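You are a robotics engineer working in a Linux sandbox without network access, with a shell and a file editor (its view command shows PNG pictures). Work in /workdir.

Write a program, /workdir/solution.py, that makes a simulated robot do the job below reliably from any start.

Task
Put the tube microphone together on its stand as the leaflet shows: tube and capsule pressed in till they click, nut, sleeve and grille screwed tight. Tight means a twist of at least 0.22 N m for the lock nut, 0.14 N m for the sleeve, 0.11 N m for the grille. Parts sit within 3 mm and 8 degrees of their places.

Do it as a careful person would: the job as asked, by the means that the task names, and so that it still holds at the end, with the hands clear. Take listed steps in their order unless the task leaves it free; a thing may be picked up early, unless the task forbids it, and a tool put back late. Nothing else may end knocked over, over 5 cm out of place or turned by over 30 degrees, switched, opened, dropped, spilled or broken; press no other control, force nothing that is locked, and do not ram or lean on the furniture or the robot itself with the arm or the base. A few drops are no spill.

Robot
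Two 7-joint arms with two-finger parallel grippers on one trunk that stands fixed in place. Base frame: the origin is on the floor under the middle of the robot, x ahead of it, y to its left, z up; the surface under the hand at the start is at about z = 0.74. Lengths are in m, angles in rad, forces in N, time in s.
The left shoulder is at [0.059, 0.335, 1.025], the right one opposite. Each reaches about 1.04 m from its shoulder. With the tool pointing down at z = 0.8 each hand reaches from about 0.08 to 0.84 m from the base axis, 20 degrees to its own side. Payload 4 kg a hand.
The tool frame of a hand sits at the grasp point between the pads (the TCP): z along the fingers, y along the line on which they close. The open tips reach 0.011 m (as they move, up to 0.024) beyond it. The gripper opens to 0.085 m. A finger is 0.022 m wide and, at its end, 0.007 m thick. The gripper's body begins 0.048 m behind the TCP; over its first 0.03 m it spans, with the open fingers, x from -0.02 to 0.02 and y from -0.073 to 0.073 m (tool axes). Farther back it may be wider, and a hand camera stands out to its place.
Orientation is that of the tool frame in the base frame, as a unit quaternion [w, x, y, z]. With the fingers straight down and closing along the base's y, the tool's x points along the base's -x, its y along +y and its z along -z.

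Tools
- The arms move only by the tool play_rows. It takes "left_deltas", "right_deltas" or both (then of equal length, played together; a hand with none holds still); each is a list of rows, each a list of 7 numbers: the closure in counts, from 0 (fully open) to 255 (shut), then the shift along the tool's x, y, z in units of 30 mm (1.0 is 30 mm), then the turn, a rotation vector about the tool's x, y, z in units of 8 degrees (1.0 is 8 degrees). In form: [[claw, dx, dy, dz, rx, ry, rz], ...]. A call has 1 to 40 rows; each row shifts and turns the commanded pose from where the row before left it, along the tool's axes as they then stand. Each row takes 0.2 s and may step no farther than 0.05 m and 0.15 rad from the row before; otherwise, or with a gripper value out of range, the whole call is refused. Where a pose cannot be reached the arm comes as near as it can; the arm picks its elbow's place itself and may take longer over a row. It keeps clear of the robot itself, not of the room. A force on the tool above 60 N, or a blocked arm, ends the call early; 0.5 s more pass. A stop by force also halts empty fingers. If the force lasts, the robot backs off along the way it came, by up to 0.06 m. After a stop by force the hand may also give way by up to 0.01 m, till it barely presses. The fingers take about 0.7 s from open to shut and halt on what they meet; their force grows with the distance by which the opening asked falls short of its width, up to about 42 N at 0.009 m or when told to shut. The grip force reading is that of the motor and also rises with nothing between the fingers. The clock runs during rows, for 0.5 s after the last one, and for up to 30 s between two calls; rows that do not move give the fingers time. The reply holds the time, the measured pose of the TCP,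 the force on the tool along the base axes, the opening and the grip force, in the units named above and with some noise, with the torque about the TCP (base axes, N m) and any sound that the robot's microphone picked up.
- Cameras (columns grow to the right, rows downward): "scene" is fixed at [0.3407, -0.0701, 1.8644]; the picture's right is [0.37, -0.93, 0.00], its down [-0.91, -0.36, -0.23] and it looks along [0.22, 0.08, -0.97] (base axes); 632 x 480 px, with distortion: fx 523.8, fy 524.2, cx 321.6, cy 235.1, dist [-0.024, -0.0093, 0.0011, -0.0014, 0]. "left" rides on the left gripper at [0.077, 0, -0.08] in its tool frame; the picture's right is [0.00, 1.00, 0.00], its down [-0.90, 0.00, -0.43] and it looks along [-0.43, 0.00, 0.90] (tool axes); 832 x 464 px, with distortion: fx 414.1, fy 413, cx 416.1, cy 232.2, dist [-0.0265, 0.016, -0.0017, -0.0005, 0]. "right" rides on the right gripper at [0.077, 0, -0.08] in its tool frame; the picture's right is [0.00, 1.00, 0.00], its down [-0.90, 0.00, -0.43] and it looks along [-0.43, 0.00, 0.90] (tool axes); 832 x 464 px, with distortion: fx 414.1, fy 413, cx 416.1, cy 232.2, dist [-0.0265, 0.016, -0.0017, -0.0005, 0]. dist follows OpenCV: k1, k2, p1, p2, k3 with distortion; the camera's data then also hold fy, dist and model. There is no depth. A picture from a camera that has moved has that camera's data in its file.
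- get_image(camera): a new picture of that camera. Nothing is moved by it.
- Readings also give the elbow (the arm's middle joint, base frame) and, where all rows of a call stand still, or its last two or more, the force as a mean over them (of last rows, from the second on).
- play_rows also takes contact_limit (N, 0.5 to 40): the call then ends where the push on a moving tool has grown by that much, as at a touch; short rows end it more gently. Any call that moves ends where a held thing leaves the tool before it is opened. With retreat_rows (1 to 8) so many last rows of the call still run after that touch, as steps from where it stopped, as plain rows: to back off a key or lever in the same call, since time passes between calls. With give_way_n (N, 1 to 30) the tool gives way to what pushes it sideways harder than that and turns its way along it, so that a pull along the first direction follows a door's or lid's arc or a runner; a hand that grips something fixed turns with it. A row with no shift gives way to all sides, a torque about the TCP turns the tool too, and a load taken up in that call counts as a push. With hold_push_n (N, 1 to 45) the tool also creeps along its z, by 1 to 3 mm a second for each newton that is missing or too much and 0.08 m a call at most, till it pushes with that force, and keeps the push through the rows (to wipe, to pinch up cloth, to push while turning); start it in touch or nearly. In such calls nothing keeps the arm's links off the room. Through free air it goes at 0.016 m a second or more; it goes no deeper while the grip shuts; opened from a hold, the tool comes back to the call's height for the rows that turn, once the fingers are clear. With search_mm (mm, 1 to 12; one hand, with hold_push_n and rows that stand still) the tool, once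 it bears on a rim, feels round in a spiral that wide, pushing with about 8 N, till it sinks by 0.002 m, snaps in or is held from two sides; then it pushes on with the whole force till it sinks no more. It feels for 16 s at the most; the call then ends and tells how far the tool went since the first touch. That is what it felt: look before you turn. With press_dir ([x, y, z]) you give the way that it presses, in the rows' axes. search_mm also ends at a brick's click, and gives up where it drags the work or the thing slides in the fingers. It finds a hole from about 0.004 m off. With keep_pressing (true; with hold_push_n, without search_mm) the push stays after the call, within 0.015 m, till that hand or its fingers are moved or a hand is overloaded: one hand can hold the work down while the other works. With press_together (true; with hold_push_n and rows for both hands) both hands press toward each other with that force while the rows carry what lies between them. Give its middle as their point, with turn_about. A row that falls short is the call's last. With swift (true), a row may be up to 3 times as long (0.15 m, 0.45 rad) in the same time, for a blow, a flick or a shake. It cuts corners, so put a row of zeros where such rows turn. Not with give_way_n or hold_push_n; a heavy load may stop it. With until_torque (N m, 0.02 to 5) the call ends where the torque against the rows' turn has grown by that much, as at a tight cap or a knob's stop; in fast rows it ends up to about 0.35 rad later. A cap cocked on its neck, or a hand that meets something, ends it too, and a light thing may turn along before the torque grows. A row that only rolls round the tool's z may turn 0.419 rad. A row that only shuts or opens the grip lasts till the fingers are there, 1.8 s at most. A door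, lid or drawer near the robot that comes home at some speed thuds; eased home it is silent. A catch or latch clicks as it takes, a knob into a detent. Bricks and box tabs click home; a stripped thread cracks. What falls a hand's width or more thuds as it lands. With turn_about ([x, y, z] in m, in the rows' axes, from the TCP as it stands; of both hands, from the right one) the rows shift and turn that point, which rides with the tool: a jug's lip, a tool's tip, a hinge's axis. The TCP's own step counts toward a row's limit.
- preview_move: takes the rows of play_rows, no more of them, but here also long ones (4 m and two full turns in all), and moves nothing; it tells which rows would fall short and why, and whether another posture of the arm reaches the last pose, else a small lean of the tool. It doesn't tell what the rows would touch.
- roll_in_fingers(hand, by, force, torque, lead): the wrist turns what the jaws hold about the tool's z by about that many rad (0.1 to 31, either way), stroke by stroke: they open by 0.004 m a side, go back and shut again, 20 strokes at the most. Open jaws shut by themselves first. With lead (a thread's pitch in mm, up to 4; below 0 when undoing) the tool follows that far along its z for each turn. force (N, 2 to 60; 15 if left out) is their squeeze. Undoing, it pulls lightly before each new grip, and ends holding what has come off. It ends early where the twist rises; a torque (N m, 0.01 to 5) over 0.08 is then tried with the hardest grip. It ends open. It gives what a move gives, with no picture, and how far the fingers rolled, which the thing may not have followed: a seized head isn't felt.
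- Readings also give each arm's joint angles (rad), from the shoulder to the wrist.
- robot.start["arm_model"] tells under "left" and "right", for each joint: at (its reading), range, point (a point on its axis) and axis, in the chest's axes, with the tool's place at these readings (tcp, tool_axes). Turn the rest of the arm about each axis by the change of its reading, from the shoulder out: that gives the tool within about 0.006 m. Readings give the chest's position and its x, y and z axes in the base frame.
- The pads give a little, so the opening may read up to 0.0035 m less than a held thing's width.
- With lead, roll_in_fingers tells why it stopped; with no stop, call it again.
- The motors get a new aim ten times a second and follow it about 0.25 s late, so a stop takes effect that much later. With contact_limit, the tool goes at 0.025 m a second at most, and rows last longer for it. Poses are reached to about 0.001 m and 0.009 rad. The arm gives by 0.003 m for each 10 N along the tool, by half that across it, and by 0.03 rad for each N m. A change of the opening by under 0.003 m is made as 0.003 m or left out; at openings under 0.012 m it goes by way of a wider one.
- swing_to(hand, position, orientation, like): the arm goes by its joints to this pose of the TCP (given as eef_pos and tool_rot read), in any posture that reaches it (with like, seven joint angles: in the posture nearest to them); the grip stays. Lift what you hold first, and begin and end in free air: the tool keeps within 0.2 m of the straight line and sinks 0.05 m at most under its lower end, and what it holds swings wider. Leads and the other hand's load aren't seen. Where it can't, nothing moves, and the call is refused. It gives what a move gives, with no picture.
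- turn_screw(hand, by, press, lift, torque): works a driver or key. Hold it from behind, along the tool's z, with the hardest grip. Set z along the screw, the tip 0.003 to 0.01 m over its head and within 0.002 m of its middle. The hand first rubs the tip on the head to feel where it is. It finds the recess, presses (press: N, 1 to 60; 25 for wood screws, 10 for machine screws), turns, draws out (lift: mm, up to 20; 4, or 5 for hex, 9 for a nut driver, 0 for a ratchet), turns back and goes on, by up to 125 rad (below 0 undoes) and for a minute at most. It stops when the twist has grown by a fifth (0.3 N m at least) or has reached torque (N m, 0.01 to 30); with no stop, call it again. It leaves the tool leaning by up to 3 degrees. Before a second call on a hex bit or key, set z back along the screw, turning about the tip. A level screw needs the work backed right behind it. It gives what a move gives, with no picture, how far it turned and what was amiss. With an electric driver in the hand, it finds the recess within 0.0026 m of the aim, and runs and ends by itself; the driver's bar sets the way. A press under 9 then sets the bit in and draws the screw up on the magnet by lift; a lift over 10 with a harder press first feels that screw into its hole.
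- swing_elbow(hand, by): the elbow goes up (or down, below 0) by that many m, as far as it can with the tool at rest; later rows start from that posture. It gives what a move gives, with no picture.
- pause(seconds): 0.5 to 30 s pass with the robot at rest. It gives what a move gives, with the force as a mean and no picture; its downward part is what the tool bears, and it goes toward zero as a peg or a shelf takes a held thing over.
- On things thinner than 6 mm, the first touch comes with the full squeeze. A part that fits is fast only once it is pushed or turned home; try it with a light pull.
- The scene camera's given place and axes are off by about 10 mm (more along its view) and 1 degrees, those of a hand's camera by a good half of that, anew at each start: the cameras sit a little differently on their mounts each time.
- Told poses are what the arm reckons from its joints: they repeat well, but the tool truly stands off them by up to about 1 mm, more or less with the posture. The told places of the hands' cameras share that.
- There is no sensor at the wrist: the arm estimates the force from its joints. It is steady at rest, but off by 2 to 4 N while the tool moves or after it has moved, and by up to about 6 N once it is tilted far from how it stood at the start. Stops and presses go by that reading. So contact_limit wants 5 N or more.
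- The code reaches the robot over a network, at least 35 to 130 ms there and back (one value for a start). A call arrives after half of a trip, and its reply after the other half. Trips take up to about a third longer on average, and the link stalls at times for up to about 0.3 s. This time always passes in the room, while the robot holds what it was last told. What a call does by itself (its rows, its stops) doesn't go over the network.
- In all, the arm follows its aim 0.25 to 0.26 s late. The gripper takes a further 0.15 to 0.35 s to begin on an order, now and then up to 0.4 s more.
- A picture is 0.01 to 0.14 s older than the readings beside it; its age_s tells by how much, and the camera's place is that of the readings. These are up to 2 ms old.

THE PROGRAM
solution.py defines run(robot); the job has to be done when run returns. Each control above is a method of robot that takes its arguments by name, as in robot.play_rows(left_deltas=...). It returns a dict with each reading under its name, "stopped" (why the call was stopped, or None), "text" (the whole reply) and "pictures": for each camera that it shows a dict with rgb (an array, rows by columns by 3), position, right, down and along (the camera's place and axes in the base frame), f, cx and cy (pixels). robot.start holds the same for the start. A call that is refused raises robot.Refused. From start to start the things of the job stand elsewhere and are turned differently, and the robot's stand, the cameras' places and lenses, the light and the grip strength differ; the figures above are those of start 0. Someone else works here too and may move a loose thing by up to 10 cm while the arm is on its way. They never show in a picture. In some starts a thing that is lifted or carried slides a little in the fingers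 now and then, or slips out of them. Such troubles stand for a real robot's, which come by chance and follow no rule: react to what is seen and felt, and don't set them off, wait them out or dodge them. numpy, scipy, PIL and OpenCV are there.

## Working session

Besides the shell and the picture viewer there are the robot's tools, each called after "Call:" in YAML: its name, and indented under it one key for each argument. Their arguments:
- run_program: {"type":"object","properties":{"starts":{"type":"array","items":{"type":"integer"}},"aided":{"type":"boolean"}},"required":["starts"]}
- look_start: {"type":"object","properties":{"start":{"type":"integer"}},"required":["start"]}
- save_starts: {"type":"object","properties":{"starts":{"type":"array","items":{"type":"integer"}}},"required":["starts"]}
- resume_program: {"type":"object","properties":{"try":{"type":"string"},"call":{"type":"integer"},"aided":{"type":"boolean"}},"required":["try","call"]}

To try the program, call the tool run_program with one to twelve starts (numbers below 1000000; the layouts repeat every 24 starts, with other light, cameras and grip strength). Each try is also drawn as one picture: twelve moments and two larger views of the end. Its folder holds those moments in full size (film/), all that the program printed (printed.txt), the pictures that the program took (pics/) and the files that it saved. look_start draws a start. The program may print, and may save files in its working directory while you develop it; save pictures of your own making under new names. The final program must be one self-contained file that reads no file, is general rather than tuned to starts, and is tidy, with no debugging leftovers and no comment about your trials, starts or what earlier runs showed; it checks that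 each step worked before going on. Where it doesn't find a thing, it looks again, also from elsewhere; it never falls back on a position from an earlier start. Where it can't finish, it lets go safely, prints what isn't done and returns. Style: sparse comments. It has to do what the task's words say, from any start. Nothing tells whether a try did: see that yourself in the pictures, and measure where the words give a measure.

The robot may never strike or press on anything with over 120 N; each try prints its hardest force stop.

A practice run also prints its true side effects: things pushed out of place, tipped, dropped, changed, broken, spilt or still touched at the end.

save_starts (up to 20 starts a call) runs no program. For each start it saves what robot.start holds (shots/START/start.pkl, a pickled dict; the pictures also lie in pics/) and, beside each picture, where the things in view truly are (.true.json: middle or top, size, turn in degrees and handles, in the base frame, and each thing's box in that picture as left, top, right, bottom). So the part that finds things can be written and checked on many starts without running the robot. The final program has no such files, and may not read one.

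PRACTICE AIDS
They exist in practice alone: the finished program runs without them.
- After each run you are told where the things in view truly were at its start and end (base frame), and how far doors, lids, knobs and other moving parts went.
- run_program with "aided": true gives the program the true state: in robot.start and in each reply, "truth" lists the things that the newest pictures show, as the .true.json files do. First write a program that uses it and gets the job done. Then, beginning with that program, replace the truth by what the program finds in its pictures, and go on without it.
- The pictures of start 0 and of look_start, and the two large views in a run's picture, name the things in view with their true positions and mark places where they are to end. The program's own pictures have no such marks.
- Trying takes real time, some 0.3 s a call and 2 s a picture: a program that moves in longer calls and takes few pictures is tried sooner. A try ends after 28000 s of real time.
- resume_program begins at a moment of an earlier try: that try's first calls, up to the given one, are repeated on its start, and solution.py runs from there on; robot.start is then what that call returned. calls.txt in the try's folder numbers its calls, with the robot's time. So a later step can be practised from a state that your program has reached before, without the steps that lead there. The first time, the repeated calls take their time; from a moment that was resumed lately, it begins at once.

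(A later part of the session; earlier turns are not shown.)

```bash
cd /workdir && cat src/40_arm.py
```

```text
# ---------------------------------------------------------------- arms

OPEN = 0.085
CAMERA = frame((0.077, 0, -0.08), turn(Y * -25.5 * DEG) @ turn(Z * 90 * DEG))
DOWN = turn(Y * np.pi)
ROOM = (Solids.one(frame((0, 0, 0.6)), (0.14, 0.38, 0.34))            # the trunk
        + Solids.one(frame((1.4, 0, 1)), (0.32, 2, 1))                 # the wall
        + Solids.one(frame((0.7, -1.1, 0.45)), (0.6, 0.5, 0.5)))       # the shelf beside the table


def rotations(axis, angle):
    k = np.cross(np.eye(3), axis)
    angle = np.asarray(angle)[..., None, None]
    return np.eye(3) + np.sin(angle) * k + (1 - np.cos(angle)) * (k @ k)


def times(matrix, vector):
    return (matrix @ np.asarray(vector)[..., None])[..., 0]


def dot(a, b):
    return (a * b).sum(-1)


def wrapped(angle):
    return (angle + np.pi) % (2 * np.pi) - np.pi


def angle_about(axis, a, b):
    return np.arctan2(dot(np.cross(a, b), axis), dot(a, b) - dot(a, axis) * dot(b, axis))


def angle_giving(m, axis, u, value, sign):
    """The turn of u about the axis after which its dot product with m has the value."""
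    fixed = dot(m, axis) * dot(u, axis)
    a, b = dot(m, u) - fixed, dot(m, np.cross(axis, u))
    ratio = (value - fixed) / np.hypot(a, b)
    return wrapped(np.arctan2(b, a) + sign * np.arccos(np.where(np.abs(ratio) <= 1, ratio, np.nan)))


class Chain:
    """Kinematics of one arm."""
    SWIVELS = np.repeat(np.linspace(-2.1, 2.1, 15), 2)
    FLIPS = np.tile([1, -1], 15)

    def __init__(self, start, side):
        model = start["arm_model"][side]
        moved = frame(start["chest position"], turn(turn_of(np.array(start["chest axes"]).T)))
        self.points, self.axes, self.limits = np.zeros((7, 3)), np.zeros((7, 3)), np.array(model["range"])
        for j, (point, axis, angle) in enumerate(zip(model["point"], unit(model["axis"]), model["at"])):
            self.points[j], self.axes[j] = apply(moved, point), moved[:3, :3] @ axis
            moved = moved @ frame(point) @ spin(axis, -angle) @ frame(-np.array(point))
        self.tool = moved @ frame(model["tcp"], turn(turn_of(np.array(model["tool_axes"]).T)))
        self.shoulder = self.points[0] + self.axes[0] * dot(self.points[1] - self.points[0], self.axes[0])
        self.wrist = apply(inv(self.tool), self.points[5])

    def forward(self, q):
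        """Tool poses and joint places for postures."""
        axes, shift, joints = np.eye(3), np.zeros(q.shape[:-1] + (3,)), []
        for j in range(7):
            joints.append(times(axes, self.points[j]) + shift)
            axes = axes @ rotations(self.axes[j], q[..., j])
            shift = joints[-1] - times(axes, self.points[j])
        tool = np.zeros(q.shape[:-1] + (4, 4))
        tool[..., :3, :3], tool[..., :3, 3] = axes @ self.tool[:3, :3], times(axes, self.tool[:3, 3]) + shift
        tool[..., 3, 3] = 1
        return tool, np.stack(joints, -2)

    def inverse(self, tools):
        """For each tool pose one posture for each elbow swivel and wrist flip; nan where there is none."""
        p, a = self.points, self.axes
        aim = (times(tools[..., :3, :3], self.wrist) + tools[..., :3, 3] - self.shoulder)[..., None, :]
        swivel = rotations(a[2], self.SWIVELS)
        fore, upper = p[5] - p[3], p[3] - p[2] - times(swivel.swapaxes(1, 2), self.shoulder - p[2])
        q4 = angle_giving(upper, a[3], fore, (dot(aim, aim) - dot(fore, fore) - dot(upper, upper)) / 2, 1)
        elbow = swivel @ rotations(a[3], q4)
        reach = times(elbow, fore) + times(swivel, upper)
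        q2 = angle_giving(Z, a[1], reach, aim[..., 2], np.sign(a[1, 1]))
        q1 = angle_about(a[0], times(rotations(a[1], q2), reach), aim)
        arm = rotations(a[0], q1) @ rotations(a[1], q2) @ elbow
        rest = arm.swapaxes(-1, -2) @ (tools[..., None, :3, :3] @ self.tool[:3, :3].T)
        last = times(rest, a[6])
        q6 = angle_giving(a[4], a[5], a[6], dot(last, a[4]), self.FLIPS)
        q5 = angle_about(a[4], times(rotations(a[5], q6), a[6]), last)
        roll = (rotations(a[4], q5) @ rotations(a[5], q6)).swapaxes(-1, -2) @ rest
        q7 = angle_about(a[6], a[5], times(roll, a[5]))
        return np.stack(np.broadcast_arrays(q1, q2, self.SWIVELS, q4, q5, q6, q7), -1)

    def bent(self, q, places):
        """Postures near the given ones that bring the TCP to the places."""
        for _ in range(6):
            tools = self.forward(q[:, None] + np.vstack([np.zeros(7), 1e-4 * np.eye(7)]))[0][..., :3, 3]
            slope = (tools[:, 1:] - tools[:, :1]) / 1e-4
            pull = np.linalg.solve(slope.swapaxes(1, 2) @ slope + 1e-3 * np.eye(3), (places - tools[:, 0])[..., None])
            q = np.clip(q + np.clip((slope @ pull)[..., 0], -0.4, 0.4), *(self.limits + [0.15, -0.15]).T)
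        return q

    def strain(self, q):
        """How awkward postures are: near a limit, stretched out or with the wrist in line."""
        room = np.minimum(q - self.limits[:, 0], self.limits[:, 1] - q)
        cost = (np.maximum(0.5 - room, 0) ** 2).sum(-1) * 8 + 0.15 * q[..., 2] ** 2
        cost += 3 * np.maximum(0.8 - q[..., 3], 0) + 2 * np.maximum(0.3 - np.abs(q[..., 5]), 0)
        return np.where(room.min(-1) > 0.13, cost, np.inf)


def gripper_balls(width):
    """Balls (x, y, z, radius) that cover the gripper with its camera; the first 24 are the pads."""
    half, tip = width / MM / 2, fingertip(width) / MM
    balls = [(x, side * (half + 3.5), tip - z, 3.5) for side in (1, -1) for x in (-7.5, 0, 7.5) for z in (3.5, 11, 20, 32)]
    for side in (1, -1):
        balls += [(0, side * (half + 8), tip - z, 8.5) for z in (22, 32)]
        balls += [(x, side * (half + 13), tip - 47, 12) for x in (-5, 5)]
        balls += [(0, side * (half + 22), tip - 58, 16), (0, side * (half / 2 + 32), -68, 22), (0, side * 26, -68, 23)]
        balls += [(62, side * 22, -160, 40)]
    balls += [(0, 0, -70, 24), (0, 0, -104, 44), (0, 0, -135, 46), (85, 0, -92, 32), (70, 0, -125, 32)]
    balls += [(0, 0, z, 54) for z in (-175, -220, -265, -310)]
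    return np.array(balls) * MM


def spread_over(tools, balls):
    return np.einsum("...ij,nj->...ni", tools[..., :3, :3], balls[:, :3]) + tools[..., None, :3, 3]


def link(a, b, radius):
    along = unit(b - a)
    across = unit(np.cross(along, np.eye(3)[np.abs(along).argmin()]))
    pose = frame((a + b) / 2, np.array([across, np.cross(along, across), along]).T)
    return Solids.one(pose, (radius, radius, norm(b - a) / 2 + radius * 0.8), True)


def between(a, b, step):
    return np.linspace(a, b, int(np.abs(b - a).max() / step) + 2)


class Hand:
    """One arm with its gripper and camera. Poses are in the frame in which its pictures are told."""

    def __init__(self, robot, side):
        self.robot, self.side, self.reading = robot, side, robot.start
        self.chain = Chain(robot.start, side)
        self.mount, self.table, self.offsets = np.eye(4), None, []
        self.asked, self.sounds = OPEN, ""
        self.cargo, self.grasp, self.load = None, None, np.zeros((0, 4))
        self.held, self.gripped, self.down = None, None, None
        self.note_offset(robot.start["pictures"][side])
        self.other, self.aim, self.doubt = None, self.told(), 1

    def note_offset(self, picture):
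        self.offsets.append(picture["position"] - apply(self.told(), CAMERA[:3, 3]))

    def read(self, name):
        return np.array(self.reading[f"{self.side}_{name}"])

    def told(self):
        return frame(self.read("eef_pos"), Rotation.from_quat(np.roll(self.read("tool_rot"), -1)).as_matrix())

    @property
    def pose(self):
        return shifted(self.told(), np.mean(self.offsets, 0))

    @property
    def posture(self):
        return self.read("joint angles")

    @property
    def width(self):
        return float(np.clip(self.read("gripper_width"), 0, OPEN))

    def call(self, control, **arguments):
        try:
            self.reading = self.other.reading = getattr(self.robot, control)(**arguments)
        except self.robot.Refused as refusal:
            raise Trouble(f"{control} was refused: {refusal}") from None
        self.sounds = self.other.sounds = f"{self.sounds}{self.reading.get('heard') or ''}"
        return self.reading

    def take(self, name, grasp, pose):
        """Notes that the fingers have shut on a part with this pose; they bring it to their middle."""
        self.cargo, self.grasp, self.held = name, grasp, inv(self.pose) @ pose
        self.held[1, 3] -= apply(self.held, PARTS[name].middle)[1]
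        self.gripped, self.down = self.held, -self.pose[2, :3]
        points = np.vstack([SHAPES[name].edges, SHAPES[name].skin])[:, :3]
        points = points[np.unique(np.round(points / 0.02), axis=0, return_index=True)[1]]
        self.load = np.c_[apply(self.held, points), np.full(len(points), 4 * MM)]

    def holds(self, width):
        return self.read("gripper_force") > 1.2 and abs(self.width + MM - width) < 4.5 * MM

    def let_go(self, opening):
        self.cargo, self.load = None, np.zeros((0, 4))
        self.grip(opening)

    def solids(self):
        joints, pose, half = self.chain.forward(self.posture)[1], self.pose, self.width / 2
        tip = fingertip(self.width)
        hand = Solids.one(frame((0, 0, -0.063)), (0.02, half / 2 + 0.052, 0.015))
        hand += Solids.one(frame((0.065, 0, -0.15)), (0.04, 0.05, 0.045))
        for side in (1, -1):
            hand += Solids.one(frame((0, side * (half + 0.0035), tip - 0.0188)), (0.011, 0.0035, 0.0188))
            hand += Solids.one(frame((0, side * (half + 0.008), tip - 0.027)), (0.008, 0.007, 0.014))
            hand += Solids.one(frame((0, side * (half + 0.018), tip - 0.052)), (0.016, 0.019, 0.014))
        arm = link(joints[1], joints[3], 0.06) + link(joints[3], joints[5], 0.05)
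        return hand.at(pose) + arm + link(joints[5], apply(pose, (0, 0, -0.115)), 0.046)

    def camera_solid(self):
        return Solids.one(self.pose @ frame((0.085, 0, -0.092)), (0.025, 0.025, 0.025))

    # ------------------------------------------------------------ planning

    def arm_gap(self, joints, solids):
        """Least distance of upper arm and forearm from the solids and the table."""
        shares = np.linspace(0, 1, 6)[:, None]
        elbow = joints[..., None, 3, :]
        points = np.concatenate([elbow + (joints[..., None, 1, :] - elbow) * shares[:4],
                                 elbow + (joints[..., None, 5, :] - elbow) * shares], -2)
        return np.minimum(solids.distance(points), points[..., 2] - TABLE - 0.01).min(-1) - 0.06

    def gap(self, q, solids):
        """Least distance of arm, gripper and load from the solids and from what may lie on the table."""
        tools, joints = self.chain.forward(q)
        balls = np.vstack([gripper_balls(self.width)[::-1][:30], gripper_balls(self.width)[:24:4], self.load])
        points = spread_over(tools, balls)
        hand = np.minimum(solids.distance(points), points[..., 2] - TABLE - 0.005) - balls[:, 3]
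        return np.minimum(hand.min(-1), self.arm_gap(joints, solids))

    def rate(self, paths, solids):
        """Cost of each straight path of tool poses, and the best posture in which to start it."""
        q = self.chain.inverse(paths)
        cost = self.chain.strain(q).max(1)
        jump = np.nan_to_num(np.abs(np.diff(q, axis=1)).max((1, 3), initial=0), nan=9)
        cost += np.where(jump < 1.0, jump, np.inf) + 0.06 * np.nan_to_num(np.abs(q[:, 0] - self.posture)).sum(-1)
        order = np.argsort(cost, axis=1)[:, :5]
        cost = np.take_along_axis(cost, order, 1)
        q = np.take_along_axis(q, order[:, None, :, None], 2).swapaxes(1, 2)
        live = np.isfinite(cost)
        gap = self.arm_gap(self.chain.forward(q[live][:, [0, -1]])[1], solids).min(1)
        cost[live] += np.where(gap > 0.015, 25 * np.maximum(0.06 - gap, 0), np.inf)
        best = cost.argmin(1)
        return cost[np.arange(len(cost)), best], q[np.arange(len(cost)), best, 0]

    def route(self, goal, solids):
        """Postures from here to the goal between which the joints can go straight."""
        ends = np.array([self.posture, goal])
        near_ends = self.gap(ends, solids) - 0.003

        def free(a, b):
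            q = between(a, b, 0.04)
            away = np.abs(q[:, None] - ends).max(2)
            return (self.gap(q, solids) > np.minimum((near_ends + 0.04 * away).min(1), 0.025)).all()

        def shortened(path):
            short, at = [], 0
            while at < len(path) - 1:
                at = next(j for j in range(len(path) - 1, at, -1) if j == at + 1 or free(path[at], path[j]))
                short.append(path[at])
            return short

        if free(*ends):
            return [goal]
        shares = np.array([0.06, 0.28, 0.5, 0.72, 0.94])[:, None]
        a, b = self.chain.forward(ends)[0][:, :3, 3]
        for lift, back in sorted(itertools.product((0, 0.025, 0.05, 0.08, 0.12, 0.18), (0, 0.06, 0.12)), key=sum):
            places = a + (b - a) * shares + Z * lift - X * back * np.sin(np.pi * shares)
            path = [ends[0], *self.chain.bent(ends[0] + (ends[1] - ends[0]) * shares, places), goal]
            if all(map(free, path, path[1:])):
                return shortened(path)
        chance = np.random.default_rng(0)
        trees = [[[ends[0]]], [[ends[1]]]]
        for k in range(1500):
            own, far = trees[k % 2], trees[1 - k % 2]
            wish = ends[0] + (ends[1] - ends[0]) * chance.uniform(-0.1, 1.1, 7) + chance.normal(0, 0.3 + k / 1500, 7)
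            wish = np.clip(wish - np.eye(7)[1] * chance.uniform(0, 0.4), *(self.chain.limits + [0.2, -0.2]).T)
            branch = min(own, key=lambda path: norm(path[-1] - wish))
            wish = branch[-1] + (wish - branch[-1]) * min(1, chance.uniform(0.3, 2) / norm(wish - branch[-1]))
            if not free(branch[-1], wish):
                continue
            own.append(branch + [wish])
            meeting = min(far, key=lambda path: norm(path[-1] - wish))
            if free(wish, meeting[-1]):
                return shortened((own[-1] + meeting[::-1])[::-1 if k % 2 else 1])
        raise Trouble(f"no free way for the {self.side} arm")

    # ------------------------------------------------------------ moving

    def swing(self, tools, postures):
        """To the last of the poses by the joints; where that is refused, halfway and on, or through all of them."""
        pose, half = tools[-1], len(tools) // 2
        place = pose[:3, 3] - np.mean(self.offsets, 0)
        try:
            reply = self.call("swing_to", hand=self.side, position=place.tolist(), like=postures[-1].tolist(),
                              orientation=np.roll(Rotation.from_matrix(pose[:3, :3]).as_quat(), 1).tolist())
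        except Trouble:
            if half < 4:
                return self.move(pose)
            self.swing(tools[:half + 1], postures[:half + 1])
            return self.swing(tools[half:], postures[half:])
        self.aim, self.doubt = frame(place, pose[:3, :3]), 0
        if reply["stopped"]:
            self.lose_aim()
            raise Trouble(f"the {self.side} arm was stopped: {reply['stopped']}")

    def travel(self, pose, posture, solids):
        """Goes by the joints, in legs that each keep the tool near a straight line."""
        corners = [self.posture] + self.route(posture, solids)
        for a, b in zip(corners, corners[1:]):
            q = between(a, b, 0.05)
            tools = self.chain.forward(q)[0]
            if b is corners[-1]:
                tools[-1] = pose
            at = 0
            while at < len(q) - 1:
                to = next(j for j in range(len(q) - 1, at, -1) if self.near_line(tools[at:j + 1, :3, 3]))
                self.swing(tools[at:to + 1], q[at:to + 1])
                at = to

    @staticmethod
    def near_line(points):
        stray = norm(points - np.linspace(points[0], points[-1], len(points))).max()
        return stray < 0.15 and points[:, 2].min() > points[[0, -1], 2].min() - 0.03

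    def lose_aim(self):
        self.aim, self.doubt = self.told(), 0.5

    def play(self, steps, widths=None, **options):
        """Plays steps (shift and turn, in the tool's axes) and keeps track of the pose that is commanded."""
        widths = np.clip(widths or [self.asked] * len(steps), 0, OPEN)
        rows = np.c_[np.round(255 * (1 - widths / OPEN)), np.array(steps) / np.repeat([0.03, 8 * DEG], 3)]
        reply = self.call("play_rows", **{f"{self.side}_deltas": (rows.round(6) + 0).tolist()}, **options)
        self.asked = widths[-1]
        for step in steps:
            self.aim = self.aim @ nudge(step)
        astray = apart(self.aim, self.told())[0] > 3 * MM
        if reply["stopped"] or "hold_push_n" in options or astray and self.doubt > 0.4:
            self.lose_aim()
        elif np.any(steps) and not astray:
            self.aim = part_way(self.aim, self.told(), self.doubt)
            self.doubt /= 1 + self.doubt
        return reply

    def steps_to(self, goal, step):
        here = shifted(self.aim, np.mean(self.offsets, 0))
        way, twist = goal[:3, 3] - here[:3, 3], turn_of(here[:3, :3].T @ goal[:3, :3])
        count = int(np.clip(np.ceil(max(norm(way) / step, norm(twist) / 0.1)), 1, 38))
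        return [np.r_[way @ here[:3, :3] @ turn(twist * k / count), twist] / count for k in range(count)]

    def slide(self, goal, step=0.02, **options):
        """Straight to a pose; tells why it was stopped, if it was."""
        return self.play(self.steps_to(goal, step), **options)["stopped"]

    def move(self, goal, step=0.02, within=3 * MM):
        """Straight to a pose through free air."""
        off, askew = apart(self.pose, goal)
        if off < min(within, MM) and askew < 0.015:
            return
        stopped, aim = self.slide(goal, step, contact_limit=10), goal
        for _ in range(4):
            if stopped or apart(self.pose, goal)[0] < within:
                break
            aim = shifted(aim, 0.4 * np.clip(goal[:3, 3] - self.pose[:3, 3], -2 * MM, 2 * MM))
            stopped = self.slide(aim, contact_limit=10)
        off, askew = apart(self.pose, goal)
        if stopped or off > max(within, 3 * MM) or askew > 0.05:
            raise Trouble(f"the {self.side} hand did not get to its place: {stopped or 'out of reach'}")

    def grip(self, width):
        if abs(np.clip(width, 0, OPEN) - self.asked) > 0.3 * MM or width > self.width + 3 * MM:
            if self.play([np.zeros(6)], [width])["stopped"]:  # a bounce on the pads ends the call early
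                self.play([np.zeros(6)], [width])

    def picture(self):
        picture = self.robot.get_image(camera=self.side)["pictures"][self.side]
        self.note_offset(picture)
        return View(picture, self.mount, self.solids() + self.other.solids() + self.other.camera_solid(), self.table)
```

```bash
cd /workdir && cat src/50_plan.py
```

```text
# ---------------------------------------------------------------- the bench and what the hands can do on it

class Part:
    """How a part is gripped and where it belongs on the base (mm).

    lows: how high over its foot the pads may begin; bite: how far the tips pass its axis;
    sinks: how far it goes into or over the part below; proud: how high it may still stand once it is in.
    """

    def __init__(self, radius, length, lows, bite, x, seat, sinks, proud):
        self.radius, self.length, self.lows, self.bite = radius * MM, length * MM, np.array(lows) * MM, bite * MM
        self.seat, self.sinks, self.proud = frame((x * MM, 0, seat * MM)), sinks * MM, proud * MM
        self.middle, self.squat = Z * self.length / 2, length <= 2 * radius
        self.lying = frame(Z * self.radius) @ spin(Y, -90 * DEG) @ frame(-self.middle)
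        self.flipped = frame(Z * self.length) @ spin(X, np.pi)

    def tool(self, lean, low, bite):
        """The tool's pose in the part's frame; at no lean it points down the part's axis."""
        height = low + bite * abs(np.cos(lean)) + 11 * MM * abs(np.sin(lean))
        return frame(Z * height) @ spin(Y, lean) @ frame(axes=DOWN) @ frame(Z * (bite - fingertip(2 * self.radius)))


PARTS = {
    "ring": Part(14, 10, [2], 8, 0, 26, 8, 4),
    "mount": Part(26.5, 25, [12.5], 8, 0, 36, 20, 3.5),
    "nut": Part(14, 18, [3], 9, POST, 48, 8, 10),
    "body": Part(23, 46, [24], 10, 0, 40, 21, 4),
    "tube": Part(10.5, 57, [22, 14, 28], 9, 0, 79.5, 7, 4),
    "sleeve": Part(23, 86, [38, 50, 22], 16, 0, 78, 57, 5.8),
    "capsule": Part(12, 29, [9.5], 9, 0, 158, 6, 3.7),
    "grille": Part(23, 58, [8, 17], 16, 0, 156, 31, 5.8),
    "filter": Part(6, 212, [80, 66], 12, SOCKET, 17, 22, 19),
}
KEYED = {"mount": (0,), "filter": (0, np.pi)}
BEARERS = {"body": "mount", "tube": "body", "sleeve": "body", "capsule": "sleeve", "grille": "sleeve"}
STAND_OFF, RISE, FILTER_FOOT = 0.08, 0.04, 4 * MM


class Bench:
    """Where the things are: loose ones in the room's frame, fitted ones on the base."""

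    def __init__(self):
        self.poses, self.fitted, self.missing = {}, {}, set(SHAPES)

    def shape(self, name):
        if name != "base":
            return SHAPES[name]
        rig = Shape().join(SHAPES["base"], np.eye(4))
        for part, seat in self.fitted.items():
            rig.join(SHAPES[part], seat)
        return rig

    def pose(self, name):
        return self.poses["base"] @ self.fitted[name] if name in self.fitted else self.poses[name]

    def seat(self, name):
        aside = self.fitted[BEARERS[name]][:3, 3] * (1, 1, 0) if BEARERS.get(name) in self.fitted else 0
        return self.poses["base"] @ shifted(PARTS[name].seat, aside)

    def names(self, without):
        return [name for name in [*self.poses, *self.fitted] if name not in without]

    def hulls(self, *without):
        return sum((SHAPES[name].hull.at(self.pose(name)) for name in self.names(without)), Solids())

    def screens(self, *without):
        without = {*without, *self.missing}
        without |= set(self.fitted) if "base" in without else set()
        return sum((SHAPES[name].solids.at(self.pose(name)) for name in self.names(without)), Solids())

    def free_spots(self, name, near):
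        """A few roomy places on the table within easy reach."""
        points = table_points(0.03, TABLE)
        points = points[(np.abs(points[:, :2] - (0.5, 0.07)) < (0.15, 0.4)).all(1)]
        room = self.hulls(name).distance(points + 0.02 * Z) - PARTS[name].length / 2
        worth, spots = np.minimum(room, 0.08) - 0.06 * norm(points - near), []
        for _ in range(3):
            spots.append(points[worth.argmax()])
            worth[norm(points - spots[-1]) < 0.1] = -1
        return spots


def stands(pose):
    return abs(pose[2, 2]) > 0.95


def level(pose):
    """The same pose turned about its axis so that, if it lies, its x axis points up."""
    if stands(pose):
        return pose
    side = unit(np.cross(pose[:3, 2], Z))
    return frame(pose[:3, 3], np.array([np.cross(side, pose[:3, 2]), side, pose[:3, 2]]).T)


def backed(tools, by):
    return tools @ frame(-Z * by)


def raised(tools, by):
    return frame(Z * by) @ tools


def spins(angles):
    return np.array([spin(Z, angle) for angle in angles])


def clearance(paths, width, solids, floor=TABLE):
    """For each path of tool poses, the least gap of the gripper to the solids; negative if it meets the floor."""
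    balls = gripper_balls(width)
    points = spread_over(paths, balls)
    gap, live = np.full(len(paths), -1.0), (points[..., 2] - balls[:, 3]).min((1, 2)) > floor
    if live.any():
        margins = np.where(np.arange(len(balls)) < 24, 0, 2 * MM)
        gap[live] = (solids.distance(points[live]) - balls[:, 3] - margins).min((1, 2))
    return gap


def crowding(gap):
    return np.where(gap > 0.5 * MM, 3 * np.maximum(1 - gap / (10 * MM), 0) ** 2, np.inf)


class Grasp:
    """A way to hold a part: the tool's pose in its frame, the width between the pads and how it is liked."""

    def __init__(self, tool, width, cost, key):
        self.tool, self.width, self.cost, self.key = tool, width, cost, key


class Move:
    """A tool pose with the opening and the posture in which to go for it."""

    def __init__(self, cost, tool, opening, posture):
        self.cost, self.tool, self.opening, self.posture = cost, tool, opening, posture


class Plan:
    def __init__(self, cost=np.inf, hand=None, grasp=None, pick=None, place=None):
        self.cost, self.hand, self.grasp, self.pick, self.place = cost, hand, grasp, pick, place


def cheapest(options):
    return min(options, key=lambda option: option.cost, default=Plan())


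def side_grasps(name, pose):
    """Grasps on the round wall of a part as it rests."""
    part, grasps = PARTS[name], []
    flipped = stands(pose) and pose[2, 2] < 0
    if flipped:
        leans = (45, 60)
    elif stands(pose):
        leans = (75, 85, 60) if name == "filter" else (0, 10, 20, 35, 50, 70)
    else:
        leans = (45, 60, 30, 90, 120, 135) if name in ("ring", "nut", "body") else (75, 90, 60, 45, 105, 120, 135)
    for lean, k, shallow in itertools.product({*leans, *(-a for a in leans)}, range(len(part.lows)), (0, 1)):
        sin, cos = abs(np.sin(lean * DEG)), abs(np.cos(lean * DEG))
        bite = 5.5 * MM if shallow else part.bite
        if (flipped or not stands(pose)) and not (name == "filter" and shallow):
            bite = min(bite, (part.radius - 2 * MM - 11 * MM * cos) / sin)
        if bite > 3 * MM and not (shallow and bite < 5 * MM):
            tool = part.tool(lean * DEG, part.lows[k], bite)
            cost = 0.8 * abs(abs(lean) - leans[0]) * DEG + 0.4 * k + 0.8 * shallow
            if lean < -40:  # the camera would hang below the hand, and see little of the seat
                cost += 2 if name == "filter" else 0.7
            grasps.append(Grasp(part.flipped @ tool if flipped else tool, 2 * part.radius, cost, (lean, k)))
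    return sorted(grasps, key=lambda grasp: grasp.cost)


def end_grasps(name, pose):
    """Grasps on both ends of a lying part, for one that lies too close beside something."""
    part = PARTS[name]
    if stands(pose) or part.length > OPEN - 0.015:
        return []
    across = frame(part.middle) @ spin(Y, 90 * DEG)
    return [Grasp(across @ frame((0, aside * MM, 0), DOWN) @ spin(Z, side * 90 * DEG) @ frame(Z * (bite - fingertip(part.length))),
                  part.length, 1.5 + abs(aside) / 8 + k, ("ends", side))
            for k, bite in enumerate((min(part.radius - 3 * MM, 9 * MM), 4 * MM))
            for aside, side in itertools.product((0, 3.5, -3.5, 7, -7), (1, -1))]


def rated(hand, paths, cost, solids):
    """Adds the arm's cost to that of the paths; also gives the postures to start them in."""
    postures, live = np.zeros((len(paths), 7)), np.isfinite(cost)
    cost = cost.copy()
    if live.any():
        arm, postures[live] = hand.rate(paths[live], solids)
        cost[live] += arm
    return cost, postures


def rate_reaches(tools, local, name, width, others, gaps):
    """Rates tool poses as places to shut or open the fingers on a part, coming or going along the tool's z."""
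    sweeps, own = (np.stack([backed(poses, by) for by in (0, 0.012, 0.03, 0.055, STAND_OFF)], 1) for poses in (tools, local))
    shut = crowding(clearance(np.stack([raised(tools, by) for by in (0, 0.025, 0.05)], 1), width, others) + 2 * MM)
    live = np.isfinite(shut)
    openings = np.minimum(width + np.array(gaps) * MM, OPEN)
    costs = np.full((len(gaps), len(tools)), np.inf)
    for k, opening in enumerate(openings if live.any() else ()):
        gap = np.minimum(clearance(sweeps[live], opening, others),
                         clearance(own[live], opening, SHAPES[name].hull, -np.inf) + 3 * MM)
        costs[k, live] = crowding(gap) + 0.5 * (1 - gaps[k] / max(gaps)) ** 2
    return np.maximum(costs.min(0), shut), openings[costs.argmin(0)]


def rate_picks(hand, bench, name, grasp, turns):
    """A Move for each turn about the part's axis from which it may be picked up."""
    pose, others = level(bench.poses[name]), bench.hulls(name) + ROOM
    local = spins(turns) @ grasp.tool
    tools = pose @ local
    cost, openings = rate_reaches(tools, local, name, grasp.width, others, (24, 14, 8))
    cost += 0 if stands(pose) else 2.5 * np.abs(dot(tools[:, :3, 2], pose[:3, 1]))
    paths = np.stack([backed(tools, STAND_OFF), backed(tools, STAND_OFF / 2), tools, raised(tools, 0.05)], 1)
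    cost, postures = rated(hand, paths, cost, others)
    return [Move(*row) for row in zip(cost, tools, openings, postures)]


def rate_places(hand, bench, name, grasp, targets, turns, rise):
    """A Move for each target and each turn about the part's axis with which it may be lowered there."""
    others = bench.hulls(name) + ROOM
    local = np.tile(spins(turns) @ grasp.tool, (len(targets), 1, 1))
    tools = np.repeat(targets, len(turns), 0) @ local
    cost, openings = rate_reaches(tools, local, name, grasp.width, others, (14, 8))
    paths = np.stack([raised(tools, rise), raised(tools, rise / 2), tools, backed(tools, 0.05)], 1)
    live = np.isfinite(cost)
    cost[live] += crowding(clearance(paths[live, :2], grasp.width, others) + 4 * MM)
    cost, postures = rated(hand, paths, cost, others)
    return [Move(*row) for row in zip(cost, tools, openings, postures)]


ROUND = np.arange(24) * 15 * DEG


def plan_transfer(hands, bench, name, dislike):
    """The best way to bring a part from where it rests to its seat."""
    best, turns = Plan(), np.arange(144) * 2.5 * DEG if name == "filter" else ROUND
    for grasp, hand in itertools.product(side_grasps(name, bench.poses[name]), hands):
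        cost = grasp.cost + dislike[hand.side, grasp.key]
        if cost + 0.7 > best.cost:
            continue
        picks = rate_picks(hand, bench, name, grasp, turns)
        if cost + cheapest(picks).cost >= best.cost:
            continue
        places = rate_places(hand, bench, name, grasp, [bench.seat(name)], turns, PARTS[name].sinks + RISE)
        if name in KEYED:
            pairs = [(pick, places[(k + round(angle / turns[1])) % len(turns)])
                     for k, pick in enumerate(picks) for angle in KEYED[name]]
        else:
            pairs = [(cheapest(picks), cheapest(places))]
        best = cheapest([best] + [Plan(cost + a.cost + b.cost, hand, grasp, a, b) for a, b in pairs])
    return best


def rate_lays(hand, bench, name, grasp, near):
    """The best Move that stands or lays a held part on a free spot of the table, or the filter in its holder."""
    part, moves = PARTS[name], []
    if name == "filter" and "holder" in bench.poses:
        moves += rate_places(hand, bench, name, grasp, [raised(bench.poses["holder"], FILTER_FOOT)], KEYED[name], 0.05)
    for rest, usual, possible in ((np.eye(4), part.squat, part.radius > 0.013), (part.lying, not part.squat, name != "mount")):
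        targets = [frame(spot) @ turned @ rest for spot in bench.free_spots(name, near) for turned in spins(ROUND[::3])]
        for move in rate_places(hand, bench, name, grasp, np.array(targets), (0, np.pi), 0.05) if possible else ():
            move.cost += not usual
            moves.append(move)
    return cheapest(moves)


def plan_shift(hands, bench, name, dislike):
    """The best way to take a part out of an awkward place and put it down where it is easy to grip."""
    pose, best = bench.poses[name], Plan()
    turns = ROUND if stands(pose) else np.r_[-6:7, 18:31] * 7.5 * DEG
    grasps = [] if stands(pose) and name == "filter" else side_grasps(name, pose) + end_grasps(name, pose)
    plans = [Plan(0.3 * grasp.cost + dislike[hand.side, grasp.key], hand, grasp,
                  cheapest(rate_picks(hand, bench, name, grasp, turns))) for grasp in grasps for hand in hands]
    for plan in sorted(plans, key=lambda plan: plan.cost + plan.pick.cost):
        if plan.cost + plan.pick.cost + 0.5 >= best.cost:
            break
        plan.cost += plan.pick.cost + rate_lays(plan.hand, bench, name, plan.grasp, pose[:3, 3]).cost
        best = cheapest([best, plan])
    return best


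def plan_push(hands, bench, name):
    """How to push on the top of a seated part with the shut fingers."""
    top, others, plans = raised(bench.seat(name), PARTS[name].length), bench.hulls(name) + ROOM, []
    for lean, hand in itertools.product((0, 12, -12, 25, -25), hands):
        local = spins(ROUND) @ spin(Y, lean * DEG) @ backed(frame(axes=DOWN), fingertip(0))
        paths = np.stack([raised(top @ local, by) for by in (0.05, 0.025, 0)], 1)
        cost, postures = rated(hand, paths, crowding(clearance(paths, 0, others)), others)
        k = cost.argmin()
        plans.append(Plan(cost[k] + 0.04 * abs(lean), hand, None, Move(cost[k], paths[k, -1], 0, postures[k])))
    return cheapest(plans)


def plan_strokes(hands, bench, name, low, bite):
    """How to turn a part on its seat clockwise: the plan's pick is where a stroke begins, its place how far it goes."""
    part, others, step = PARTS[name], bench.hulls(name) + ROOM, 10 * DEG
    best = Plan()
    for lean, hand in itertools.product((0, 8, -8, 16, -16, 25, -25, 35, -35, 50, -50), hands):
        if 0.8 + 0.03 * abs(lean) > best.cost:
            break
        local = spins(-np.arange(36) * step) @ part.tool(lean * DEG, low, bite)
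        tools = bench.seat(name) @ local
        crowd, _ = rate_reaches(tools, local, name, 2 * part.radius, others, (12,))
        q = hand.chain.inverse(np.stack([tools, raised(tools, 0.01), backed(tools, 0.05)], 1))
        cost = hand.chain.strain(q).max(1) + crowd[:, None]
        q, live = q[:, 0], np.isfinite(cost)
        cost[live] += np.where(hand.arm_gap(hand.chain.forward(q[live])[1], others) > 0.03, 0, np.inf)
        smooth = np.nan_to_num(np.abs(np.roll(q, -1, 0) - q), nan=9).max(2) < 0.45
        worst = cost
        for count in range(1, 29 if lean == 0 else 15):
            worst = np.maximum(np.where(np.roll(smooth, 1 - count, 0), worst, np.inf), np.roll(cost, -count, 0))
            k, branch = np.unravel_index(worst.argmin(), worst.shape)
            total = worst[k, branch] + 3 / (count * step) + 0.03 * abs(lean)
            if total < best.cost:
                start = Move(total, tools[k], 2 * part.radius + 0.012, q[k, branch])
                best = Plan(total, hand, Grasp(local[k], 2 * part.radius, 0, lean), start, count * step)
    return best


def rate_looks(hand, bench, point, distance, tilts, without):
    """Moves that point the hand's camera at a point."""
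    tools = []
    for tilt, way in [(t * DEG, w) for t in tilts for w in (ROUND[::2] if t else [0])]:
        tipped = turn(np.array([np.cos(way), np.sin(way), 0]) * tilt)
        tools += [frame(point, tipped @ turn(Z * roll) @ DOWN) @ frame(-Z * distance) @ inv(CAMERA) for roll in ROUND[::2]]
    tools, solids = np.array(tools), bench.hulls() + ROOM
    cost = crowding(clearance(tools[:, None], OPEN, solids, TABLE + 0.055) / 3 - 5 * MM)
    screens = bench.screens(*without)
    around = point + 0.015 * np.array([X, Y, -X, -Y, Z])
    cost += [2 * screens.hide(around, (tool @ CAMERA)[:3, 3]).mean() if np.isfinite(c) else 0 for tool, c in zip(tools, cost)]
    cost, postures = rated(hand, tools[:, None], cost, solids)
    return [Move(c, tool, OPEN, q) for c, tool, q in zip(cost, tools, postures) if np.isfinite(c)]
```

```bash
cd /workdir && cat src/55_scout.py
```

```text
# ---------------------------------------------------------------- getting about and keeping track of things

LOOKS = {"base": (BLACK, 0.06), "holder": (WOOD, 0.035), "filter": (BLACK, 0.035), "leaflet": (PALE, 0.06),
         "sleeve": (TEAL, 0.023), "ring": (RED, 0.012), "mount": (BLACK, 0.03), "body": (BRASS, 0.018),
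         "grille": (GREY, 0.022), "capsule": (BRASS, 0.012), "tube": (GREY, 0.012), "nut": (PALE, 0.012)}
STATIONS = {"left": [(0.42, 0.42), (0.64, 0.42), (0.62, 0.14)], "right": [(0.40, 0.08), (0.42, -0.22), (0.64, -0.2)]}
SURVEY_TURNS = (0, 80 * DEG, -80 * DEG)
FAR_EDGE = Solids.one(frame((1.2, 0, TABLE)), (0.255, 1, 0.2))
UNEXPLORED = Solids.one(frame((0.7, 0.1, 0.85)), (0.4, 0.7, 0.11))


def rests(name, upset):
    """Poses in which a thing may rest on the table, each with whether its turn counts."""
    if name not in PARTS:
        return [(np.eye(4), True)]
    part = PARTS[name]
    upright, flipped, lying = (np.eye(4), name in KEYED), (part.flipped, name in KEYED), (part.lying, True)
    usual = [upright if part.squat else lying]
    unusual = {"ring": [], "filter": [], "tube": [], "mount": [flipped], "capsule": [flipped], "grille": [upright]}
    return usual + unusual.get(name, [flipped, lying if part.squat else upright]) if upset else usual


class Scout:
    """Moves the arms about the bench and finds out where the things are."""

    def __init__(self, robot):
        self.bench, self.parked, self.unexplored = Bench(), set(), UNEXPLORED
        self.hands = [Hand(robot, side) for side in HANDS]
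        self.hands[0].other, self.hands[1].other = self.hands[::-1]

    def obstacles(self, hand):
        return self.bench.hulls() + self.unexplored + ROOM + hand.other.solids() + hand.other.camera_solid()

    def park(self, hand):
        if hand.side not in self.parked:
            place = (0.27, 0.52 if hand.side == "left" else -0.52, 1.1)
            tools = np.array([frame(place, turn(Z * angle) @ DOWN) for angle in ROUND[::3]])
            cost, postures = hand.rate(tools[:, None], ROOM)
            hand.travel(tools[cost.argmin()], postures[cost.argmin()], self.obstacles(hand))
            self.parked.add(hand.side)

    def go(self, hand, tool, posture):
        self.park(hand.other)
        self.parked.discard(hand.side)
        hand.travel(tool, posture, self.obstacles(hand))

    def nearest_hand(self, point):
        """The handiest one to look at a point with; the filter would cover half of a picture."""
        return min(self.hands, key=lambda hand: norm(hand.chain.shoulder - point)
                   + 0.25 * (hand.side in self.parked) + (hand.cargo == "filter"))

    # ------------------------------------------------------------ taking pictures

    def glance(self, hand, doubt=False):
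        """A picture; it also tells how the part in the fingers sits now."""
        view = hand.picture()
        if hand.cargo:
            hand.held = self.fit_held(hand, view, doubt)
            view.blockers += SHAPES[hand.cargo].solids.at(view.tool @ hand.held)
        return view

    def fit_held(self, hand, view, doubt):
        """The held part's pose in the tool frame. It may have slid and turned between the pads, far if it was pushed."""
        name, screens, was = hand.cargo, self.bench.screens(), view.tool @ hand.gripped
        shape = SHAPES[name].squeezed(hand.gripped[1, :3], hand.width / hand.grasp.width if name == "ring" else 1)
        pitches, rolls = grid(21 if doubt else 6, 3, [[DEG]]), grid(6 * (name in KEYED), 3, [[DEG]])
        poses = [view.tool @ spin(Y, pitch) @ hand.gripped @ spin(Z, roll) for pitch in pitches for roll in rolls]
        spread = np.array([6e-4, 3e-4, 6e-4, 0.002, 0.002, 0.002]) * shape.contrast
        kept, support = refine(shape, was, [view], spread, view.tool, screens)
        spread[3:] += 0.02 * (Y + abs(hand.gripped[:3, 2]) * (name in KEYED))
        least = 1.1 * support + 0.015
        for pose, _ in peaks(shape, poses, [view], grid(6 * MM, 0.6 * MM, view.tool[:3, [0, 2]].T), screens, most=300):
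            pose, support = refine(shape, pose, [view], spread, view.tool, screens)
            off, askew = apart(inv(view.tool) @ pose @ inv(hand.gripped), np.eye(4))
            support /= 1 + (off / 0.03 + askew) / (1 + 2 * doubt)
            if support > least:
                kept, least, was = pose, support, None
        hand.gripped = inv(view.tool) @ kept if was is None else hand.gripped
        return inv(view.tool) @ kept

    def views_of(self, hand, point, distance, tilts, without=()):
        """A view of a point for each of the tilts, from as different sides as may be."""
        moves, views = rate_looks(hand, self.bench, point, distance, (0, 15, 30, 45), without), []
        for tilt in tilts if moves else ():
            def cost(move):
                along = (move.tool @ CAMERA)[:3, 2]
                alike = [2 * dot(along, view.pose[:3, 2]) - 1.5 * apart(move.tool, view.tool)[1] for view in views]
                return move.cost + 4 * abs(np.arccos(-along[2] * 0.9999) - tilt * DEG) + max(alike, default=0)
            move = min(moves, key=cost)
            self.go(hand, move.tool, move.posture)
            views.append(self.glance(hand))
        return views

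    def survey(self, hand, yaw):
        views = []
        for x, y in STATIONS[hand.side]:
            tool = frame((x, y, TABLE + 0.3), turn(Z * yaw) @ DOWN)
            cost, postures = hand.rate(tool[None, None], self.bench.hulls() + ROOM)
            if np.isfinite(cost[0]):
                self.go(hand, tool, postures[0])
                views.append(self.glance(hand))
        return views

    # ------------------------------------------------------------ finding things

    def explore(self):
        """Finds the base, learns from it how the cameras sit, and finds everything else."""
        views = {hand: [] for hand in self.hands}
        for yaw in SURVEY_TURNS:
            for hand in self.hands:
                views[hand] += self.survey(hand, yaw)
            if "base" in self.bench.missing:
                self.first_sight(views)
            if "base" not in self.bench.missing:
                self.review(sum(views.values(), []), yaw != 0)
            if not self.bench.missing:
                break
        if "base" in self.bench.missing:
            raise Trouble("the stand base was not found")
        self.unexplored = Solids()
        for hand in self.hands[::-1]:
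            self.calibrate(hand)

    def first_sight(self, views):
        for hand, own in views.items():
            hand.table = np.median([view.table_colour() for view in own], 0)
            for view in own:
                view.table = hand.table
        colour, patch = LOOKS["base"]
        for place in blobs(colour, patch, 0.012, sum(views.values(), []), Solids(), 3):
            fits = {hand: calibrate(own, frame((*place[:2], TABLE))) for hand, own in views.items()}
            _, base, support, _ = max(fits.values(), key=lambda fit: fit[2])
            if support > 0.2:
                self.bench.poses["base"] = base
                self.bench.missing.discard("base")
                for hand, own in views.items():
                    hand.mount = fits[hand][0]
                    for view in own:
                        view.mount = hand.mount
                return

    def calibrate(self, hand):
        for _ in range(3):
            middle = apply(self.bench.poses["base"], (DISC * MM, 0, 0.02))
            views = self.views_of(hand, middle, 0.23, (15, 15, 40), ("base",))
            if not views:
                return
            mount, base, support, latest = calibrate(views, self.bench.poses["base"])
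            if support > 0.2 and latest > 0.4 * support:
                hand.mount, self.bench.poses["base"] = mount, base
                return
            self.find("base", middle)

    def review(self, views, upset=True):
        """Notes which things the views show to be gone, and looks in them for all that are missing."""
        bench = self.bench
        bench.missing |= {name for name, pose in bench.poses.items()
                          if name != "base" and absent(SHAPES[name], pose, views, bench.screens(name))}
        for name in LOOKS:
            if name in bench.missing:
                sighting = self.hunt(name, views, upset)
                if sighting.credible:
                    bench.poses[name] = sighting.pose
                    bench.missing.discard(name)

    def hunt(self, name, views, upset):
        shape, screens = self.bench.shape(name), self.bench.screens(name)
        if name == "filter" and "holder" in self.bench.poses:
            sighting = settle(shape, raised(self.bench.poses["holder"], FILTER_FOOT), views, screens, 0, 2 * MM, 0.01)
            if sighting.credible:
                return sighting
        hulls = self.bench.hulls(name, *self.bench.missing, *self.bench.fitted) + FAR_EDGE if name in PARTS else Solids()
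        return hunt(shape, rests(name, upset), views, screens, hulls, *LOOKS[name])

    def find(self, name, near):
        """Looks for a thing that is not where it was: first about there, then everywhere."""
        self.bench.missing.add(name)
        near = np.r_[near[:2], TABLE]
        self.review(self.views_of(self.nearest_hand(near), near, 0.36, (15, 15)) or self.survey(self.hands[0], 0))
        for yaw in SURVEY_TURNS:
            if name in self.bench.missing:
                self.review(sum((self.survey(hand, yaw) for hand in self.hands), []))
        if name in self.bench.missing:
            raise Trouble(f"the {name} was not found")
        if name == "base":
            self.orient_base()

    def orient_base(self):
        """Finds from close by how the base is turned, which hardly shows from afar."""
        bench = self.bench
        shape, screens, pose = bench.shape("base"), bench.screens("base"), bench.poses["base"]
        middle = apply(pose, X * DISC * MM)
        views = self.views_of(self.nearest_hand(middle), raised(pose, 0.04)[:3, 3], 0.26, (30, 30), ("base", *bench.fitted))
        if views:
            pose = seek(SHAPES["base"], [pose], views, grid(0.02, 0.002), screens, 3)[0]
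            turns = turned_about(pose, apply(pose, X * DISC * MM), np.arange(120) * 3 * DEG)
            pose = seek(shape, turns, views, grid(0.004, 0.002), screens, 2, 600)[0]
            bench.poses["base"] = refine(shape, pose, views, (3e-3, 3e-3, 3e-4, 1e-4, 1e-4, 0.05), None, screens, (5, 4, 3, 2, 2, 1.5))[0]

    def spot(self, name, view, reach, anywhere=False):
        """Fits a loose thing about where it is thought to be; tells whether it is there."""
        shape, pose, screens = self.bench.shape(name), self.bench.poses[name], self.bench.screens(name)
        if name == "filter" and self.in_holder():
            self.spot("holder", view, reach)
            self.bench.poses[name] = pose = raised(self.bench.poses["holder"], FILTER_FOOT)
            return settle(shape, pose, [view], screens, 0, 2 * MM, 0.01).credible
        perched = name in PARTS and apply(pose, shape.edges[:, :3])[:, 2].min() > TABLE + 0.009
        swing = 7 * DEG if name not in PARTS or name in KEYED or not stands(pose) else 0
        sightings = [settle(shape, pose, [view], screens, swing, reach, *(0.04, 0.002) * int(perched))]
        if anywhere:
            middle = apply(sightings[0].pose, PARTS[name].middle)
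            if not stands(pose) and name != "tube":
                sightings.append(settle(shape, turned_about(sightings[0].pose, middle, [np.pi])[0], [view], screens, swing, reach))
            other = self.hunt(name, [view], False)
            if other.credible and not perched and norm(apply(other.pose, PARTS[name].middle) - middle) > 5 * MM:
                sightings.append(Sighting(other.pose, 0.85 * other.support, other.colour))
        sighting = best_of(sightings)
        if sighting.credible:
            self.bench.poses[name] = sighting.pose
        return sighting.credible

    def in_holder(self):
        poses = self.bench.poses
        return "holder" in poses and stands(poses["filter"]) and apart(poses["holder"], poses["filter"])[0] < 0.012

    def sight_base(self, views, name):
        """Fits the base, and the part on which another is to sit; tells whether the newest view shows the base there."""
        bench = self.bench
        shape, screens, known = bench.shape("base"), bench.screens("base"), bench.poses["base"]
        spread = (1e-3, 1e-3, 3e-4, 1e-4, 1e-4, 0.006 if name in ("mount", "nut", "filter") else 1e-4)
        pose, support = refine(shape, known, views, spread, None, screens, (4, 3, 2, 2, 1.5, 1.5))
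        if len(views) == 1:
            nudged = seek(shape, [known], views, grid(6 * MM, MM), screens, 2)[0]
            nudged, better = refine(shape, nudged, views, spread, None, screens, (3, 2, 2, 1.5, 1.5))
            pose = nudged if better > 1.2 * support + 0.02 else pose
        if refine(shape, pose, views[-1:], np.zeros(6), None, screens, (2,))[1] < (0.11 if len(views) == 1 else 0.07):
            return len(views[-1].outline(shape, known, screens)[0]) < 40
        bench.poses["base"], below = pose, BEARERS.get(name)
        if below:
            spread = (3e-4, 3e-4, 1e-5, 1e-5, 1e-5, 0.005)
            bench.fitted[below] = inv(pose) @ refine(SHAPES[below], bench.pose(below), views, spread, None, bench.screens(below))[0]
        return True

    def sight_seated(self, name, views, askew):
        """Fits a part on or over its seat."""
        part, shape, screens = PARTS[name], SHAPES[name], self.bench.screens(name)
        seat = self.bench.seat(name)
        poses, shifts = [seat], np.arange(-3 * MM, min(part.sinks, 0.03) + 6 * MM, 0.7 * MM)[:, None] * Z
        if askew:
            poses += [seat @ spin(np.array([np.cos(way), np.sin(way), 0]), tip * DEG) for way in ROUND[::3] for tip in (8, 16)]
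            shifts = (shifts[::2, None] + grid(6 * MM, 1.5 * MM)).reshape(-1, 3)
        pose = seek(shape, poses, views, shifts, screens, most=300)[0]
        spread = (1e-3, 1e-3, 3e-3, 0.03, 0.03, 0.03) if askew else (4e-4, 4e-4, 3e-3, 0.005, 0.005, 0.02)
        pose, support = refine(shape, pose, views, spread, None, screens)
        return Sighting(pose, support, colour_match(shape, pose, views, screens)[0])
```

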